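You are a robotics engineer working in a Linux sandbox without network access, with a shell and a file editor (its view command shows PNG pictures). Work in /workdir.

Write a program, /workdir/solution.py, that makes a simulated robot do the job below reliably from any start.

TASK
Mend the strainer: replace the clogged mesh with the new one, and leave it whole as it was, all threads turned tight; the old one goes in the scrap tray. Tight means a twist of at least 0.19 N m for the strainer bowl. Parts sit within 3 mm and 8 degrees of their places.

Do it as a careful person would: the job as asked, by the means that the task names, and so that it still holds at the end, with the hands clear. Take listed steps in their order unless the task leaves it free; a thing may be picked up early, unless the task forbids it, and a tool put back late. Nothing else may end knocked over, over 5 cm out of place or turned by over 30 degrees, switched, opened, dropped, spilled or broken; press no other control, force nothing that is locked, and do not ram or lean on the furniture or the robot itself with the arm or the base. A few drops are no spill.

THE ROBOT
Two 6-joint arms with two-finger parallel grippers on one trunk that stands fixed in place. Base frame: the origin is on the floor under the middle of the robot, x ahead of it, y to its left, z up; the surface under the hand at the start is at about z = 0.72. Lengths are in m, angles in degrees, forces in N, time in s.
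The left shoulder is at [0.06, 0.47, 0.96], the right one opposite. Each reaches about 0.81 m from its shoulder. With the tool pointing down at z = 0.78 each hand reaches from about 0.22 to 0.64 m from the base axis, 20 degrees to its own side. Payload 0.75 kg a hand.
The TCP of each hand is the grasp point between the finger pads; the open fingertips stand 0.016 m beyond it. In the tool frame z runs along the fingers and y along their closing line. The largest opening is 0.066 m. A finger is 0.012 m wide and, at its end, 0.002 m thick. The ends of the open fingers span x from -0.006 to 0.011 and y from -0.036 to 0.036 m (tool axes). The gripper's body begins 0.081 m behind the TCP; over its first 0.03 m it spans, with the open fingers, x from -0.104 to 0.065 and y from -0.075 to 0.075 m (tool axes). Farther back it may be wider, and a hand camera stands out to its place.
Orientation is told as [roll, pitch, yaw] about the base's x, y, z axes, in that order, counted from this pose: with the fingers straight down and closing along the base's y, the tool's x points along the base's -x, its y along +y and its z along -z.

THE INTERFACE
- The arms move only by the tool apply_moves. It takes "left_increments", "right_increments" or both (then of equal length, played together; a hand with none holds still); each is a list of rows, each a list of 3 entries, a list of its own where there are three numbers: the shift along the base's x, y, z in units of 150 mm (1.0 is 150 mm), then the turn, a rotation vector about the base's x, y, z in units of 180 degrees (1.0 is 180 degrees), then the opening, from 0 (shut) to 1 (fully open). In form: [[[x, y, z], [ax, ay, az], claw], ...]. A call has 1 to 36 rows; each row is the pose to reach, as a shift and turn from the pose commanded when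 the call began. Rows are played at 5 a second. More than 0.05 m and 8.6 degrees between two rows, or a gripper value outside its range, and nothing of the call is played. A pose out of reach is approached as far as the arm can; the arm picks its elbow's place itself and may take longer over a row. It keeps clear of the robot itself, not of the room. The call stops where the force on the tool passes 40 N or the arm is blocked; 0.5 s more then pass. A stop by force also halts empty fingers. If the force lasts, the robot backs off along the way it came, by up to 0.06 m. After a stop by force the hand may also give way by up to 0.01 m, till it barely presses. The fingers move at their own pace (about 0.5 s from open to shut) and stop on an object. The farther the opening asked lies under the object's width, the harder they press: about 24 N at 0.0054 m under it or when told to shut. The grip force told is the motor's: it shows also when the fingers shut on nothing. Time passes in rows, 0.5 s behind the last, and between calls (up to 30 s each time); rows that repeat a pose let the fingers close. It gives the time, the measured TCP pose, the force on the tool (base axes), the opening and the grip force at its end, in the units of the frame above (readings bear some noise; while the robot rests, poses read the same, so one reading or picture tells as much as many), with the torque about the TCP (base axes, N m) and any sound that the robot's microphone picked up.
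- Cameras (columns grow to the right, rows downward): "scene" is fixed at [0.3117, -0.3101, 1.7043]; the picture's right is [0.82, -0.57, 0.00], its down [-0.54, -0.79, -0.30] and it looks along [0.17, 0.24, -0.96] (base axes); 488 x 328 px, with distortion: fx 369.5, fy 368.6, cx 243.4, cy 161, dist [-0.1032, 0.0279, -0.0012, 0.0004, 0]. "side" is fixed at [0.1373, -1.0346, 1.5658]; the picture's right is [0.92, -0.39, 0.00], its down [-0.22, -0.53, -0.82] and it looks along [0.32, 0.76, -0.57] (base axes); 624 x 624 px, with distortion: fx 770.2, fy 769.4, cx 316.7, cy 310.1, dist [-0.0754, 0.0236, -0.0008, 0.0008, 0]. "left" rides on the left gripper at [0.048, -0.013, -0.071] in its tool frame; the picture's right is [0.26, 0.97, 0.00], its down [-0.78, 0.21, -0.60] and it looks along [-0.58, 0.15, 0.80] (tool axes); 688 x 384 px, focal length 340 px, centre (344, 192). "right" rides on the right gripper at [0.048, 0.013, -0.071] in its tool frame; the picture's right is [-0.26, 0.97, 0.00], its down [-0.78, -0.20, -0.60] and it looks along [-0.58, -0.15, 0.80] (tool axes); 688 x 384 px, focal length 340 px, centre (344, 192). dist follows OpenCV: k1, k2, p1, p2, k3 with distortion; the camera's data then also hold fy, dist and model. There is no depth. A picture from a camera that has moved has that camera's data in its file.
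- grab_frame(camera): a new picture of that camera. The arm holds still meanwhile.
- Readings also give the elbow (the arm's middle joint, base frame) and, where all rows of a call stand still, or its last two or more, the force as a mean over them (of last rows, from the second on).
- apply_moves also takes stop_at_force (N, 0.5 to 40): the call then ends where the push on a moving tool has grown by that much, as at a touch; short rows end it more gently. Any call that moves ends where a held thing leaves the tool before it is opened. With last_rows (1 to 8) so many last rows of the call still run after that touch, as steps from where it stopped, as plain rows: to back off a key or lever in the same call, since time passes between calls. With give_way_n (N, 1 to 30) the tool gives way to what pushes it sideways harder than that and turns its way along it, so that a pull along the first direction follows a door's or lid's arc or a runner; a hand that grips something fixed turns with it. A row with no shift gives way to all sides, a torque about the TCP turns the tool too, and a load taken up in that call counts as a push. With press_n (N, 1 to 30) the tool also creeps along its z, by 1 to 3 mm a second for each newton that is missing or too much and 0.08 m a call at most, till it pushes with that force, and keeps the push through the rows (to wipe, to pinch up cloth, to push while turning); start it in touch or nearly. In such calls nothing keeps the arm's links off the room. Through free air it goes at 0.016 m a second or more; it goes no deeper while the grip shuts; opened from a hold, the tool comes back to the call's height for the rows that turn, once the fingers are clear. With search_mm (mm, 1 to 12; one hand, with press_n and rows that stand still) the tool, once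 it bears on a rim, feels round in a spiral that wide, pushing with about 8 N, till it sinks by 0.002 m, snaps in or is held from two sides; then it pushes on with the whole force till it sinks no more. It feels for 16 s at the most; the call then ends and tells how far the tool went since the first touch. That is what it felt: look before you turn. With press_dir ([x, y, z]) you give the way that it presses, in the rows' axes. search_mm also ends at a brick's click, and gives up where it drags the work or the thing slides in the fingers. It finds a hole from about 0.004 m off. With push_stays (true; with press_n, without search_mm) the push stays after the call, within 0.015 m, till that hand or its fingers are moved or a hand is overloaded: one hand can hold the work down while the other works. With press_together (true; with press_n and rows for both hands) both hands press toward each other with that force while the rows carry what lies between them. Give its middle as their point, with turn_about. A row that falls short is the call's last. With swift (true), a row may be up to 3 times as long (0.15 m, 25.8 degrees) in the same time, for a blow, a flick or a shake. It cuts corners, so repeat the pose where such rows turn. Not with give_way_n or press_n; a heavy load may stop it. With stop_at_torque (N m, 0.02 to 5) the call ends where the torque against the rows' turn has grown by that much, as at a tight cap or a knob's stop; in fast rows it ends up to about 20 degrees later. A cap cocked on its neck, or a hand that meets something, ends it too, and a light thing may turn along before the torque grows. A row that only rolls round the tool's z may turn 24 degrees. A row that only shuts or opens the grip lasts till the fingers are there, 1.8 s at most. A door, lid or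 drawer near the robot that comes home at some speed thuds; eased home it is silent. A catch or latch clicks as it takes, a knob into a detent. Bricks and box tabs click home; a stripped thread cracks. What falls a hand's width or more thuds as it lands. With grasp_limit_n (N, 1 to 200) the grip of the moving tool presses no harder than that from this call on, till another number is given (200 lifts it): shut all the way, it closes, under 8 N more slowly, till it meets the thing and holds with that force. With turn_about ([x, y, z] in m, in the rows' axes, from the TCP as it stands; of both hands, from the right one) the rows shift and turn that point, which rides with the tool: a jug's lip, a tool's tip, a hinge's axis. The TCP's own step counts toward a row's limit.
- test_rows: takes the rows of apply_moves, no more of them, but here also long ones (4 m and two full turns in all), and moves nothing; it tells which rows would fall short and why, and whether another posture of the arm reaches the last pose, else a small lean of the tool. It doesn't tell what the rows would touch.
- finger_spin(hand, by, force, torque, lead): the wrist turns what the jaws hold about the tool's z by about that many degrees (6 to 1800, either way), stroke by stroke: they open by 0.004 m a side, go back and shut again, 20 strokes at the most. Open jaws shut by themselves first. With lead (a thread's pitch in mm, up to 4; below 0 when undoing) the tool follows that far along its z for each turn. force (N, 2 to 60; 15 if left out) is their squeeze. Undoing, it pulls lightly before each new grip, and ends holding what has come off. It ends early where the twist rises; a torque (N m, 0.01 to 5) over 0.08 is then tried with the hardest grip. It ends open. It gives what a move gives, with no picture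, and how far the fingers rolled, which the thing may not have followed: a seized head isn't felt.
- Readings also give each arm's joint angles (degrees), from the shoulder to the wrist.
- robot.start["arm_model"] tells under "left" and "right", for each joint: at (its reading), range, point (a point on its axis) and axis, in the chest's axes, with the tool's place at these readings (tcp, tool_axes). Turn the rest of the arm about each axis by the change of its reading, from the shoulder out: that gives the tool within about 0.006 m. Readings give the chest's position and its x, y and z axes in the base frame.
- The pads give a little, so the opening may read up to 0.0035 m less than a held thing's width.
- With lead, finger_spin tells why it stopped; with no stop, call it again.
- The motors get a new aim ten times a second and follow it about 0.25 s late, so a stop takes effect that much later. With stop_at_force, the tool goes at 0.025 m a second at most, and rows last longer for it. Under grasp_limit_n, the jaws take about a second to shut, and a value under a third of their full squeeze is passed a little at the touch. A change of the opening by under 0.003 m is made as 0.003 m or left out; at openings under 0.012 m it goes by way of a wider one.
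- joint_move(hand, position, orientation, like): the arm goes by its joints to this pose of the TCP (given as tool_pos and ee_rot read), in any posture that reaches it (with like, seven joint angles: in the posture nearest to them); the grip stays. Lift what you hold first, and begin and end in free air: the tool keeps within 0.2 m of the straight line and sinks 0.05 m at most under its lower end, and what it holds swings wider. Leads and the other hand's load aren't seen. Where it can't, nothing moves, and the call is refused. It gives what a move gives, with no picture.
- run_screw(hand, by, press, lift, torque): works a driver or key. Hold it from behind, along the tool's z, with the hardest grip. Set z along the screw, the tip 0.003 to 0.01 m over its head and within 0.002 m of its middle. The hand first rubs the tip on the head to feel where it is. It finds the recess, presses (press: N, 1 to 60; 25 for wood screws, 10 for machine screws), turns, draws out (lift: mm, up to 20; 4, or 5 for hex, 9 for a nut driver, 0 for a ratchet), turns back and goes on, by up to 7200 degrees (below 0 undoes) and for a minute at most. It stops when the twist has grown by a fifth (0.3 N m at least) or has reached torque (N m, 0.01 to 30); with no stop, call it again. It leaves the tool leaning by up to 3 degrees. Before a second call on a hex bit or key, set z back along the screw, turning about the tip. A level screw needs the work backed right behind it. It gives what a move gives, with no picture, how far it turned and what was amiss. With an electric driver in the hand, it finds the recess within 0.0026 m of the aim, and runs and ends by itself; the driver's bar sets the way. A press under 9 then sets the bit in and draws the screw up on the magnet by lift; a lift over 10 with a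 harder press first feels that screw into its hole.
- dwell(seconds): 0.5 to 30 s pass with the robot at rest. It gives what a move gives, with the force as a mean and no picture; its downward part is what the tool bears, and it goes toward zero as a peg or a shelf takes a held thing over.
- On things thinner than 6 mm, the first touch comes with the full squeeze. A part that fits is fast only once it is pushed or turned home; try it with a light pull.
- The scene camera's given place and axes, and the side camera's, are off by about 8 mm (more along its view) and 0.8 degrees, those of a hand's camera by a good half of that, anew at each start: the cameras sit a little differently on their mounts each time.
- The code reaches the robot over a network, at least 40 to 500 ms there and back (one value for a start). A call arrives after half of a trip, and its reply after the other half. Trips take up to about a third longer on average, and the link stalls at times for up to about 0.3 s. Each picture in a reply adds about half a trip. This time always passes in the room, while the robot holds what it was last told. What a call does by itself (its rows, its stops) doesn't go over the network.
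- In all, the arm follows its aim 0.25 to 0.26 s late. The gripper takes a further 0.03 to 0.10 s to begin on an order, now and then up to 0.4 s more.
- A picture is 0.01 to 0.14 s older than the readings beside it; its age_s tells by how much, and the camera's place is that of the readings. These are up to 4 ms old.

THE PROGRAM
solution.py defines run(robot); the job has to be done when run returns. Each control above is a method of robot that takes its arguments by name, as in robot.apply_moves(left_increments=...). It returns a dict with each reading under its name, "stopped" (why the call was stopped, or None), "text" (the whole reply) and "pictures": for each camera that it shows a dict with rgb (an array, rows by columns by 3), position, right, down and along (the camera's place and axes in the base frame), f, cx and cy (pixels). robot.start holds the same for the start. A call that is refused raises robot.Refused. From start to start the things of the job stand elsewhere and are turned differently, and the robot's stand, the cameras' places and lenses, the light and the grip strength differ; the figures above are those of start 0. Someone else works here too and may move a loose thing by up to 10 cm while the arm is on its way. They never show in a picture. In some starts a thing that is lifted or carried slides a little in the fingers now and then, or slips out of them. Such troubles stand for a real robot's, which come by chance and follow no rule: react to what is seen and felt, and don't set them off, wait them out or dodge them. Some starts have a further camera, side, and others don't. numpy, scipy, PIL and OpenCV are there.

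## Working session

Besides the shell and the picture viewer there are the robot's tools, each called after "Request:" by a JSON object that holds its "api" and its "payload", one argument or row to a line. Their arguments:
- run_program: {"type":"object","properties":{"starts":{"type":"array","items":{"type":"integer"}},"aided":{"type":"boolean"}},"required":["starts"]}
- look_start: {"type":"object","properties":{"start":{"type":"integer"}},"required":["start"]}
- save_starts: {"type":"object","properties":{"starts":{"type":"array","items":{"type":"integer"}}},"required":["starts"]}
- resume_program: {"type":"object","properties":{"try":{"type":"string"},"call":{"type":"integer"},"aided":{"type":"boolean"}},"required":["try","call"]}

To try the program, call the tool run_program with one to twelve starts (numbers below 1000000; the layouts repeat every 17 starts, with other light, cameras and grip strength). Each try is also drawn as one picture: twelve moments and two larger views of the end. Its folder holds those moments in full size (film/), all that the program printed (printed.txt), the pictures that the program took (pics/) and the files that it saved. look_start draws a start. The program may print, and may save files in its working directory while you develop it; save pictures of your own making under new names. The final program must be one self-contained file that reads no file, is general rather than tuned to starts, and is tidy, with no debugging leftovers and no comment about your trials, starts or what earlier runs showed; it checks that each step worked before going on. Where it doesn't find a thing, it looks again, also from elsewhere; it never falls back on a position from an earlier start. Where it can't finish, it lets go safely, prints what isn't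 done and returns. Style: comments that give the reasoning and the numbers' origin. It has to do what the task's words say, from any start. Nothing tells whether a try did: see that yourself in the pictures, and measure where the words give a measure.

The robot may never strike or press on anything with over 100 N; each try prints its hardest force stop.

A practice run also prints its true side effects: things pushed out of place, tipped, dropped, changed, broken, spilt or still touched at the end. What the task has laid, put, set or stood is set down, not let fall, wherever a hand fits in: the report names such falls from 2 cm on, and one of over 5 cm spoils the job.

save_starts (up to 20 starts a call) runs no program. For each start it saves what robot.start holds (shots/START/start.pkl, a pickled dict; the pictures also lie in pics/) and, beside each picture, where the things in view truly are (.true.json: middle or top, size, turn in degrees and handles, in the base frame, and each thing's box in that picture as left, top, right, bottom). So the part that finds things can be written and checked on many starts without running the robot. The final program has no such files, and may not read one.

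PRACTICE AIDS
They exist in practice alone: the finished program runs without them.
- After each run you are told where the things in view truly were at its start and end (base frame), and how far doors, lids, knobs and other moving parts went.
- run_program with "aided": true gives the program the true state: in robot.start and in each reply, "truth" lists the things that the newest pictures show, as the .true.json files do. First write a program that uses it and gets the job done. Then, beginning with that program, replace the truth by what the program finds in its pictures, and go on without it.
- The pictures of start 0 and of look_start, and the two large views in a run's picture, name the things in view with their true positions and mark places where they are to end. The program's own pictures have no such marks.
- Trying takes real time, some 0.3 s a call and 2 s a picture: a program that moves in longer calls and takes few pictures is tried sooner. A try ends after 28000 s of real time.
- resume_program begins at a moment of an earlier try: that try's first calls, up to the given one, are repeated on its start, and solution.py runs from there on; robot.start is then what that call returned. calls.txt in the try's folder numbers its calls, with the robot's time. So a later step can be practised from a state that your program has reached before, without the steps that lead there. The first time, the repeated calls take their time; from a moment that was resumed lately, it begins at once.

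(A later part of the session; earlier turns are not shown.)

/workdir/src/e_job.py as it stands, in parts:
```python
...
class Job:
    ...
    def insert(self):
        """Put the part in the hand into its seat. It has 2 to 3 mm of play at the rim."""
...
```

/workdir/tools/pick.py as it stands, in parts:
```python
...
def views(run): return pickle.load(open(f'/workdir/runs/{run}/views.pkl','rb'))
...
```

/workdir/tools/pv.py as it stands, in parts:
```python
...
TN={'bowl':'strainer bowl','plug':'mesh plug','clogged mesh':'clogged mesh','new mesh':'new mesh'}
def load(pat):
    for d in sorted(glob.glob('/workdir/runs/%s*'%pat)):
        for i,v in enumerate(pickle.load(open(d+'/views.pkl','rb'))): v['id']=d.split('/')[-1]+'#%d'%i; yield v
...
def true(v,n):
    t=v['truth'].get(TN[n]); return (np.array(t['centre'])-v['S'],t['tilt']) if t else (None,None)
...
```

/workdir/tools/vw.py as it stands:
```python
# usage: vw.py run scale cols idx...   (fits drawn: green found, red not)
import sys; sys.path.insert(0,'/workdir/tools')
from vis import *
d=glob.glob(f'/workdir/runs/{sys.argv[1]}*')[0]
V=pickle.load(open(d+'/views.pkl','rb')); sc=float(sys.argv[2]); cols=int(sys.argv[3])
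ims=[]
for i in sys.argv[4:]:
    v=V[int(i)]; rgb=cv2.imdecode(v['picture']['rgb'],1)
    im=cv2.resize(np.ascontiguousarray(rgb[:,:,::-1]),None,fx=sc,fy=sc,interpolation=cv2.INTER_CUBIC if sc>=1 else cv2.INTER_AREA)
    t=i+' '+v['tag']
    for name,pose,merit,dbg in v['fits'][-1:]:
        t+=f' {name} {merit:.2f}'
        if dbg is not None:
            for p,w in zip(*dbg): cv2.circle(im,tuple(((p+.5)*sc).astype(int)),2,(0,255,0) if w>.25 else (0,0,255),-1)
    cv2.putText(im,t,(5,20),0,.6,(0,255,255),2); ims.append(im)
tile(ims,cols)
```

```bash
cd /workdir; grep -n "" runs/035_start238/printed.txt | grep -v "twist\|STROKES" | cut -c1-190 | sed -n 176,270p
```

```text
177:  shut 0.0278
178:    go c179 t495 move [-3.5 -4.2 836.9] miss [-0.7 -0.9 -4.8] F [8.4 6.4 -1.1] w 0.0278 st 0.555 lag [0.1 -2.0 0.1] 
179:    go c180 t498 move [-3.5 -4.2 854.3] miss [-1.6 -1.9 -8.7] F [9.7 8.2 -1.3] w 0.0278 st 0.557 lag [0.1 -2.1 -0.3] 
180:look#41 c181 take right 114/120 ok chg [-0.0 0.1 0.1] stand [-0.5 0.5] true [0.0 0.0] -90.0
181:  feel clogged mesh slid 2.5 share 0.76 at [-4.5 -4.3 835.4] tilt 1 err [-1.5 -2.3 -2.6] truetilt 5
182:    go c182 t501 move [-5.2 -6.0 861.4] miss [-0.7 -0.0 -2.3] F [-2.3 -1.4 -2.1] w 0.0278 st 0.559 lag [0.0 -1.8 -0.1] 
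183:    go c184 t510 move [66.7 -249.2 799.3] miss [-2.6 1.1 -1.9] F [3.2 1.4 -0.6] w 0.0278 st 0.504 lag [-0.1 -1.4 -0.6] 
184:look#42 c185 bring right 14/16 ok chg [0.1 -0.5 0.3] stand [-0.6 0.5] true [0.0 0.0] -90.0
185:  feel clogged mesh slid 5.8 share 0.88 at [68.1 -245.7 789.2] tilt 4 err [0.1 -0.7 0.2] truetilt 4
186:  tray True [72.0 -252.0] true [70.0 -250.0]
187:    go c186 t513 move [64.6 -250.5 783.7] miss [-1.1 0.1 -0.1] F [-2.3 -1.4 -0.5] w 0.0278 st 0.514 lag [-0.0 -1.4 -0.3] 
188:    go c187 t516 move [64.6 -250.5 774.7] miss [0.6 0.5 3.2] F [-1.0 0.3 -0.1] w 0.0278 st 0.514 lag [-0.2 -1.2 -0.2] 
189:    go c189 t521 move [65.3 -250.0 830.0] miss [-0.1 -0.3 -0.2] F [6.8 1.4 0.1] w 0.0658 st 0.519 lag [-0.1 -1.5 -0.3] 
190:look#43 c190 let_go right 50/56 ok chg [0.5 0.4 0.7] stand [-0.6 0.4] true [0.0 0.0] -90.0
191:  track clogged mesh True 0.72 at [69.2 -246.7 769.1] tilt 0 err [0.2 -0.7 0.1] truetilt 0
192:    go c191 t524 move [65.8 -250.0 860.4] miss [1.4 0.5 1.8] F [3.5 0.5 0.3] w 0.0658 st 0.523 lag [-0.1 -1.5 -0.0] 
193:    go c193 t534 move [-205.2 -416.6 990.3] miss [0.3 -0.8 1.8] F [2.3 0.0 0.6] w 0.0658 st 0.339 lag [-0.1 -0.6 -0.1] 
194:    go c195 t543 move [-84.5 238.3 920.1] miss [1.0 -0.0 0.1] F [5.3 -2.0 0.9] w 0.066 st 0.411 lag [-0.0 -1.2 -0.2] 
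195:look#44 c196 survey left 51/51 ok chg [0.1 0.3 0.1] stand [-0.6 0.4] true [0.0 0.0] -90.0
196:  track new mesh True 0.61 at [-50.1 206.0 763.5] tilt 0 err [-0.1 -1.0 -1.5] truetilt 0
197:PLAN new mesh left lean 48 roll 152 tilt 0 spot [-0.6 0.4 782.0]
198:    go c197 t550 move [-54.1 212.9 820.6] miss [0.4 0.4 0.7] F [0.7 -0.1 -1.2] w 0.066 st 0.386 lag [-0.1 -1.1 -0.5] 
199:look#45 c198 approach left 58/70 ok chg [0.2 -0.1 2.1] stand [-0.9 1.3] true [0.0 0.0] -90.0
200:  track new mesh True 0.68 at [-50.0 208.6 765.8] tilt 0 err [0.0 1.6 0.8] truetilt 0
201:    go c199 t554 move [-53.9 215.5 770.0] miss [1.1 0.1 0.2] F [-1.5 1.1 -0.4] w 0.066 st 0.389 lag [0.0 -1.3 -0.3] 
202:    go c200 t556 move [-53.9 215.5 770.0] miss [0.8 0.5 -0.2] F [-0.2 0.7 -0.6] w 0.066 st 0.389 lag [0.1 -1.3 -0.1] 
203:    go c201 t559 move [-53.9 215.5 770.0] miss [-0.0 -0.2 0.1] F [-0.5 -0.3 -1.3] w 0.066 st 0.389 lag [-0.1 -1.3 -0.2] 
204:  shut 0.0278
205:    go c203 t563 move [-54.2 214.8 784.5] miss [-1.3 1.6 -4.1] F [1.4 -1.4 -2.6] w 0.0278 st 0.387 lag [0.1 -1.7 -0.2] 
206:    go c204 t566 move [-54.2 214.8 800.5] miss [-2.0 1.3 -3.0] F [0.4 1.1 -1.8] w 0.0278 st 0.385 lag [0.1 -1.4 -0.2] 
207:look#46 c205 take left 30/31 ok chg [0.0 -0.3 -0.2] stand [-1.2 1.6] true [0.0 0.0] -90.0
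208:  feel new mesh slid 0.8 share 0.86 at [-52.5 209.3 793.7] tilt 1 err [0.5 1.3 1.7] truetilt 1
209:    go c206 t573 move [-15.3 54.7 854.5] miss [-1.5 2.0 -4.4] F [4.1 -3.5 -1.2] w 0.0274 st 0.527 lag [0.1 -1.8 -0.4] 
210:look#47 c207 bring left 81/83 ok chg [-1.8 -0.6 -0.7] stand [-1.1 -0.0] true [0.0 0.0] -90.0
211:  feel new mesh slid 0.2 share 0.88 at [-16.4 49.0 845.9] tilt 2 err [-1.4 -0.0 -0.1] truetilt 3
212:    go c208 t577 move [-3.5 7.0 849.7] miss [-0.9 -0.1 -0.4] F [-4.0 4.2 -1.7] w 0.0274 st 0.569 lag [-0.0 -1.8 -0.3] 
213:INJECT drop new mesh bring [-2.1 -0.0 812.8]
214:look#48 c211 bring left 98/99 ok chg [-0.4 -0.1 0.2] stand [-1.2 -0.3] true [0.0 0.0] -90.0
215:  feel new mesh SLID 36.6 share 0.93 at [0.7 -8.4 813.0] tilt 12 err [0.7 -7.4 -3.0] truetilt 0
216:Trying again: the new mesh hangs askew over the strainer.
217:    go c212 t583 move [-4.4 6.3 868.0] miss [-0.7 0.4 -1.1] F [-1.6 0.8 -1.1] w 0.0274 st 0.570 lag [-0.0 -1.8 -0.2] 
218:INJECT drop new mesh bring [2.3 -13.9 796.9]
219:    go c215 t589 move [-5.2 6.5 865.3] miss [0.0 1.4 -0.6] F [-7.5 7.4 -0.8] w 0.0 st 0.570 lag [0.1 -1.7 -0.2] 
220:    go c217 t594 move [-5.0 7.4 906.6] miss [-1.1 0.4 -2.1] F [-3.0 1.2 -1.9] w 0.066 st 0.574 lag [0.0 -1.9 -0.1] 
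221:    go c219 t607 move [-205.4 579.8 992.6] miss [-0.7 -0.9 -1.7] F [0.8 -0.7 -1.9] w 0.066 st 0.341 lag [0.0 -0.7 -0.4] 
222:    go c221 t618 move [-41.9 -29.0 911.8] miss [0.9 -2.1 -0.1] F [1.4 0.9 -0.3] w 0.0658 st 0.467 lag [0.0 -1.4 -0.5] 
223:look#49 c222 survey right 196/203 ok chg [0.1 -1.0 -1.5] stand [-0.6 -0.4] true [0.0 0.0] -90.0
224:    go c223 t623 move [-93.0 -140.4 911.8] miss [0.9 -0.9 3.5] F [-1.8 -0.9 -0.9] w 0.0658 st 0.365 lag [0.0 -0.7 -0.5] 
225:look#50 c224 survey right 120/126 ok chg [0.1 -0.1 -0.2] stand [-0.7 -0.4] true [0.0 0.0] -90.0
226:  track plug True 1.0 at [-52.4 -107.6 743.5] tilt 0 err [-0.4 -0.6 -0.5] truetilt 0
227:PLAN plug right lean 12 roll 125 tilt 0 spot [-0.7 -0.4 840.0]
228:    go c227 t643 move [-56.9 -106.4 784.1] miss [11.4 25.3 50.8] F [-4.1 5.6 33.4] w 0.0643 st 0.463 lag [-1.5 3.9 1.0] 
229:look#51 c228 approach right 120/122 ok chg [0.1 0.6 1.0] stand [-0.7 -0.5] true [0.0 0.0] -90.0
230:  track plug True 0.52 at [-52.9 -107.9 743.3] tilt 0 err [-0.9 -0.9 -0.7] truetilt 0
231:    go c229 t646 move [-57.3 -106.7 760.0] miss [15.0 31.5 74.9] F [-0.5 1.6 3.6] w 0.0653 st 0.460 lag [-0.3 -0.0 0.2] STOP stopped in row 12 (right hand): the force on the tool passed 
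232:Trying again: stopped in row 12 (right hand): the force on the tool passed its limit at 40 N (the readings are from after the stop); the commanded pose is now the measured one.
233:    go c231 t651 move [-42.6 -75.6 875.1] miss [3.4 3.8 11.3] F [1.5 1.5 -1.6] w 0.0658 st 0.475 lag [-0.1 -0.6 0.5] 
234:    go c235 t671 move [-93.5 -140.5 911.8] miss [-0.7 0.6 0.6] F [0.1 0.5 -0.1] w 0.0658 st 0.365 lag [-0.1 -0.9 -0.6] 
235:look#52 c236 survey right 111/116 ok chg [0.1 -0.1 -0.1] stand [-0.6 -0.7] true [0.0 0.0] -90.0
236:  track plug True 1.0 at [-52.4 -108.1 744.1] tilt 0 err [-0.4 -1.1 0.1] truetilt 0
237:PLAN plug right lean 30 roll 119 tilt 0 spot [-0.6 -0.7 840.0]
238:    go c239 t689 move [-58.8 -106.3 783.5] miss [-0.6 -0.5 -2.7] F [-0.3 0.8 -1.2] w 0.0658 st 0.429 lag [-0.1 -1.5 -0.3] 
239:look#53 c240 approach right 49/56 ok chg [0.6 -0.4 -0.1] stand [-0.7 -0.3] true [0.0 0.0] -90.0
240:  track plug True 1.0 at [-52.5 -108.3 744.8] tilt 0 err [-0.5 -1.3 0.8] truetilt 0
241:    go c241 t692 move [-58.9 -106.6 759.7] miss [2.1 0.8 1.6] F [1.5 1.2 0.6] w 0.0658 st 0.429 lag [0.1 -1.3 0.0] 
242:    go c242 t695 move [-58.9 -106.6 759.7] miss [0.7 -0.7 0.0] F [0.0 -1.2 0.3] w 0.066 st 0.429 lag [0.1 -1.3 -0.4] 
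243:    go c243 t697 move [-58.9 -106.6 759.7] miss [1.8 -0.1 1.0] F [1.0 0.8 -0.6] w 0.0658 st 0.429 lag [0.2 -1.4 -0.1] 
244:    go c244 t699 move [-58.9 -106.6 759.7] miss [-0.2 1.1 0.4] F [1.6 1.3 -1.1] w 0.0658 st 0.429 lag [-0.0 -1.4 -0.2] 
245:    go c245 t701 move [-58.9 -106.6 759.7] miss [-0.5 -0.0 0.1] F [-1.3 -0.3 -0.7] w 0.0658 st 0.429 lag [0.0 -1.4 -0.1] 
246:  shut 0.0135
247:    go c247 t705 move [-59.0 -106.6 774.1] miss [-0.6 -0.2 -0.8] F [2.2 2.8 -1.7] w 0.0135 st 0.428 lag [0.0 -1.4 -0.2] 
248:    go c248 t708 move [-59.0 -106.6 790.1] miss [-0.6 -0.4 -1.7] F [0.5 0.1 -1.2] w 0.0135 st 0.428 lag [0.0 -1.6 -0.2] 
249:look#54 c249 take right 43/43 ok chg [-0.1 0.3 0.2] stand [-0.6 -0.4] true [0.0 0.0] -90.0
250:  feel plug slid 0.8 share 1.00 at [-52.8 -108.5 773.6] tilt 0 err [-0.8 -1.5 0.6] truetilt 0
251:    go c250 t711 move [-59.8 -106.7 799.2] miss [-0.1 -0.5 -0.5] F [0.0 0.1 -1.5] w 0.0135 st 0.428 lag [0.0 -1.5 -0.1] 
252:    go c251 t716 move [-29.5 -44.1 881.0] miss [-1.1 0.4 -1.1] F [2.5 3.1 -0.4] w 0.0135 st 0.498 lag [-0.1 -1.7 -0.1] 
253:look#55 c252 bring right 91/99 ok chg [-0.5 0.2 -1.1] stand [-0.5 -0.4] true [0.0 0.0] -90.0
254:  feel plug slid 0.1 share 0.95 at [-23.7 -45.1 864.0] tilt 1 err [-0.7 -1.1 0.0] truetilt 1
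255:    go c253 t719 move [-31.1 -43.5 884.2] miss [-0.3 0.6 0.7] F [3.0 3.7 -1.1] w 0.0135 st 0.498 lag [0.0 -1.5 -0.1] 
256:INJECT drop plug bring [-23.8 -44.6 857.6]
257:Trying again: the plug slipped out of the fingers.
258:    go c257 t727 move [-31.9 -43.4 924.6] miss [-0.6 -0.2 -1.6] F [2.5 3.6 0.1] w 0.0657 st 0.507 lag [0.0 -1.6 -0.0] 
259:    go c260 t746 move [-69.9 -78.9 911.8] miss [-1.1 -0.9 0.1] F [-0.8 0.7 -0.7] w 0.0657 st 0.418 lag [0.0 -1.1 -0.3] 
260:look#56 c261 survey right 152/186 ok chg [0.0 0.0 -0.2] stand [-0.7 -1.0] true [0.0 0.0] -90.0
261:  search plug merit 0.02 at [-26.6 -13.4 760.4] tilt 58 err [579.4 493.6 747.4] truetilt 122
262:    go c262 t752 move [-110.6 -152.7 911.8] miss [0.3 0.3 -0.1] F [4.7 2.8 0.1] w 0.0657 st 0.346 lag [0.1 -1.1 -0.2] 
263:look#57 c263 survey right 81/81 ok chg [0.0 -0.5 -0.0] stand [-0.7 -1.0] true [0.0 0.0] -90.0
264:  search plug merit 0.02 at [-44.4 -75.7 760.4] tilt 58 err [561.6 431.3 747.4] truetilt 122
265:    go c264 t759 move [-4.0 -147.9 911.8] miss [-1.3 -0.3 -1.0] F [-1.5 -1.0 -0.8] w 0.0657 st 0.434 lag [0.0 -1.1 -0.6] 
266:look#58 c265 survey right 202/202 ok chg [-0.1 0.4 1.3] stand [-0.6 0.3] true [0.0 0.0] -90.0
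267:  search plug merit 0.28 at [-167.4 -263.4 733.3] tilt 121 err [438.6 243.6 720.3] truetilt 122
268:    go c266 t767 move [103.9 -144.3 911.8] miss [-0.7 -1.0 -1.5] F [-2.1 -0.6 -0.7] w 0.0657 st 0.529 lag [-0.0 -1.6 -0.2] 
269:look#59 c267 survey right 98/98 ok chg [0.8 -0.5 -0.0] stand [-0.6 0.4] true [0.0 0.0] -90.0
270:  search plug merit 0.04 at [47.7 -74.1 760.3] tilt 58 err [653.7 432.9 747.3] truetilt 122
271:    go c268 t778 move [-118.7 -288.5 911.8] miss [0.9 -0.4 0.9] F [3.7 0.3 0.8] w 0.0657 st 0.285 lag [0.1 -0.8 -0.2] 
```

```bash
cd /workdir; python3 tools/vw.py 035_start238 1 2 50 51 52 53; python3 - <<'E'
import sys; sys.path.insert(0,'/workdir/tools')
from pv import *
V=list(load('035_start238'))
for i in (49,50,51,52,53):
    v=V[i]; print(i,{n:(np.round(true(v,n)[0]*1e3) if true(v,n)[0] is not None else None,true(v,n)[1]) for n in TN},{n:np.round(p[:3,3]*1e3) for n,p in v['poses'].items()}); print(np.round(v['tool'],3), np.degrees(v['angles']).round(0))
E
```

```text
49 {'bowl': (array([ -44., -158.,  776.]), 0), 'plug': (array([ -52., -107.,  744.]), 0), 'clogged mesh': (array([  69., -246.,  769.]), 0), 'new mesh': (array([  0.,   0., 815.]), 0)} {'bowl': array([   3., -128.,  733.]), 'plug': array([ -52., -108.,  732.]), 'clogged mesh': array([  69., -247.,  736.])}
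[[ 0.425  0.872  0.241 -0.041]
 [ 0.755 -0.489  0.437 -0.032]
 [ 0.499 -0.004 -0.866  0.91 ]
 [ 0.     0.     0.     1.   ]] [ 35.  24.  91.  24.  38. 143.]
50 {'bowl': (array([ -44., -158.,  776.]), 0), 'plug': (array([ -52., -107.,  744.]), 0), 'clogged mesh': (array([  69., -246.,  769.]), 0), 'new mesh': (array([  0.,   0., 815.]), 0)} {'bowl': array([   3., -128.,  733.]), 'plug': array([ -52., -108.,  732.]), 'clogged mesh': array([  69., -247.,  736.]), 'new mesh': array([  1.,   0., 782.])}
[[ 0.494  0.816  0.299 -0.092]
 [ 0.706 -0.577  0.41  -0.141]
 [ 0.507  0.009 -0.862  0.915]
 [ 0.     0.     0.     1.   ]] [ 27.   6. 118.  30.  30. 134.]
51 {'bowl': (array([ -37., -144.,  782.]), 19), 'plug': (array([ -52., -107.,  744.]), 0), 'clogged mesh': (array([  69., -246.,  769.]), 0), 'new mesh': (array([  0.,   0., 815.]), 0)} {'bowl': array([   3., -128.,  733.]), 'plug': array([ -52., -108.,  731.]), 'clogged mesh': array([  69., -247.,  736.]), 'new mesh': array([  1.,   0., 782.])}
[[ 0.932 -0.215  0.291 -0.045]
 [-0.231 -0.973  0.021 -0.081]
 [ 0.279 -0.087 -0.956  0.836]
 [ 0.     0.     0.     1.   ]] [  40.   31.   90.  -10.   45. -117.]
52 {'bowl': (array([ -29., -174.,  870.]), 35), 'plug': (array([ -52., -107.,  744.]), 0), 'clogged mesh': (array([  69., -246.,  769.]), 0), 'new mesh': (array([  0.,   0., 815.]), 0)} {'bowl': array([   3., -128.,  733.]), 'plug': array([ -53., -108.,  731.]), 'clogged mesh': array([  69., -247.,  736.]), 'new mesh': array([  1.,   0., 782.])}
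[[ 0.496  0.819  0.289 -0.094]
 [ 0.708 -0.574  0.412 -0.14 ]
 [ 0.503  0.001 -0.864  0.912]
 [ 0.     0.     0.     1.   ]] [ 27.   6. 118.  31.  31. 133.]
53 {'bowl': (array([ -34., -210.,  757.]), 90), 'plug': (array([ -52., -107.,  744.]), 0), 'clogged mesh': (array([  70., -246.,  769.]), 0), 'new mesh': (array([  0.,   0., 815.]), 0)} {'bowl': array([   3., -128.,  733.]), 'plug': array([ -52., -108.,  732.]), 'clogged mesh': array([  69., -247.,  736.]), 'new mesh': array([  1.,   1., 782.])}
[[ 0.839 -0.266  0.475 -0.059]
 [-0.228 -0.964 -0.138 -0.107]
 [ 0.495  0.007 -0.869  0.781]
 [ 0.     0.     0.     1.   ]] [ 45.  35. 101. -41.  37. -84.]
```

View /workdir/view/m.png

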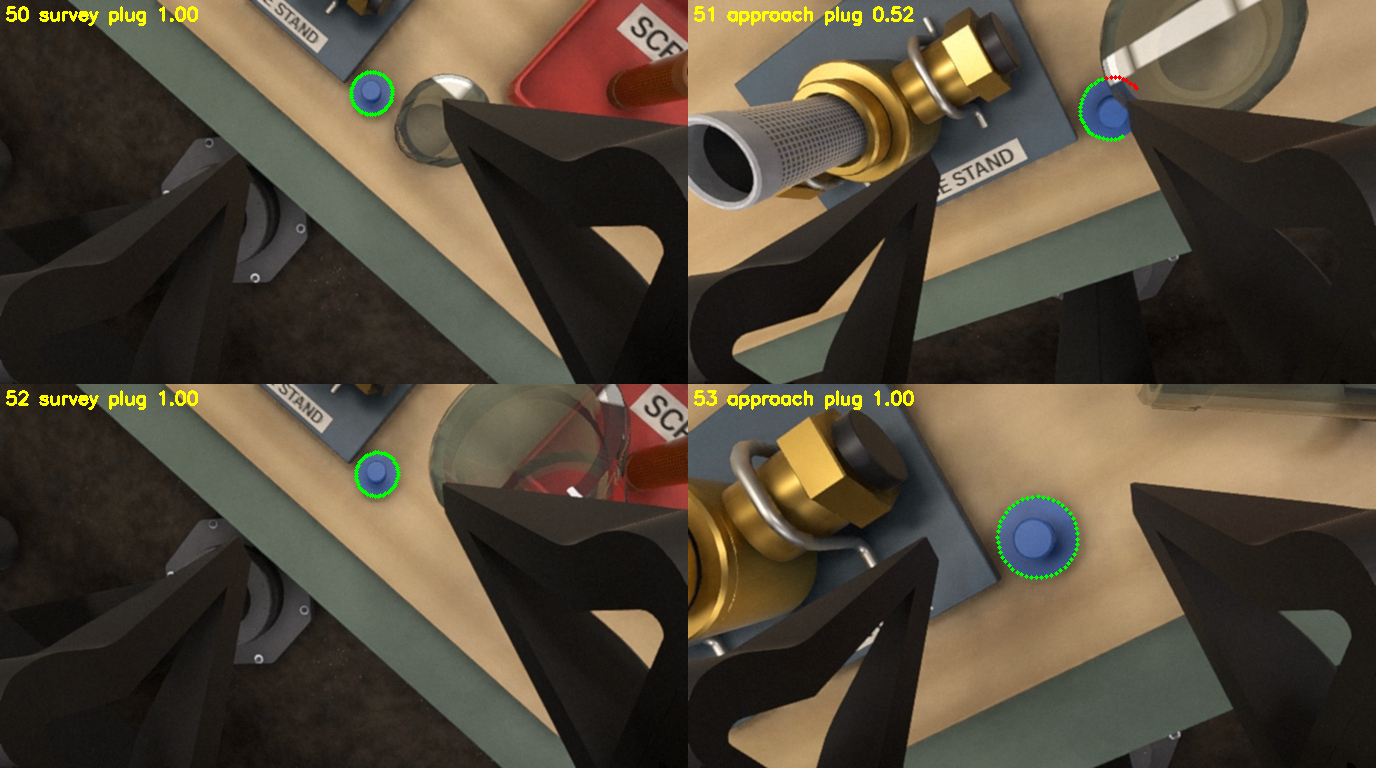

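```bash
cd /workdir; cat tools/devlog.py; python3 - <<'E'
import sys; sys.path.insert(0,'/workdir/tools')
from pv import *
import glob
for d in sorted(glob.glob('/workdir/runs/0[23]*')):
    try: V=pickle.load(open(d+'/views.pkl','rb'))
    except Exception: continue
    if not V or 'S' not in V[0]: continue
    last={}
    for i,v in enumerate(V):
        if v.get('S') is None: continue
        for n,tn in list(TN.items())+[('tray','scrap tray'),('stand','strainer stand')]:
            t=v['truth'].get(tn)
            if not t: continue
            c=np.array(t['centre'])-v['S']
            if n in last:
                c0,i0,t0=last[n]
                if np.linalg.norm((c-c0)[:2])>.012 and abs(c[2]-c0[2])<.003 and c[2]<.78 and v['part']!=n and V[i0]['part']!=n and t['tilt']==t0:
                    print(d.split('/')[-1],n,np.round(c0*1e3),'->',np.round(c*1e3),'views',i0,V[i0]['tag'],V[i0]['part'],np.round(V[i0]['tool'][:3,3]*1e3),i,v['tag'],v['part'],np.round(v['tool'][:3,3]*1e3))
            last[n]=(c,i,t['tilt'])
E
```

```text
import pickle, numpy as np, time
np.set_printoptions(precision=2,suppress=True,linewidth=200)
LOG=[]
class Logged:
    def __init__(s,robot): s.r=robot; s.start=robot.start; s.Refused=robot.Refused; s.n=0; s.truth={}; s.note(robot.start)
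    def note(s,r):
        for t in r.get('truth',[]) or []:
            if 'centre' in t: s.truth[t['name']]=t
    def __getattr__(s,k):
        f=getattr(s.r,k)
        def g(**kw):
            r=f(**kw); s.n+=1; s.note(r); LOG.append((k,kw,{a:b for a,b in r.items() if a!='pictures'})); return r
        return g
    def tr(s,*names):
        return {n:(s.truth[n]['centre'],s.truth[n]['yaw'],s.truth[n]['tilt']) for n in names}
027_start146 bowl [  3. 142. 776.] -> [-20. 219. 776.] views 25 let_go None [ 97. 129. 785.] 26 survey None [  27. -280.  918.]
030_start207 plug [  98. -114.  744.] -> [125. -64. 744.] views 45 survey None [  58. -147.  930.] 46 approach None [  97. -115.  783.]
033_start222 bowl [   4. -131.  776.] -> [ -49. -150.  776.] views 31 survey None [ -35. -168.  929.] 32 approach None [   1. -134.  852.]
033_start234 bowl [  -1. -132.  776.] -> [ -62. -123.  776.] views 43 survey None [ -43. -163.  925.] 44 approach None [  -6. -137.  850.]
035_start238 bowl [   2. -127.  776.] -> [ -44. -158.  776.] views 36 take plug [ -4.  -5. 903.] 37 survey None [ -90. -135.  913.]
```

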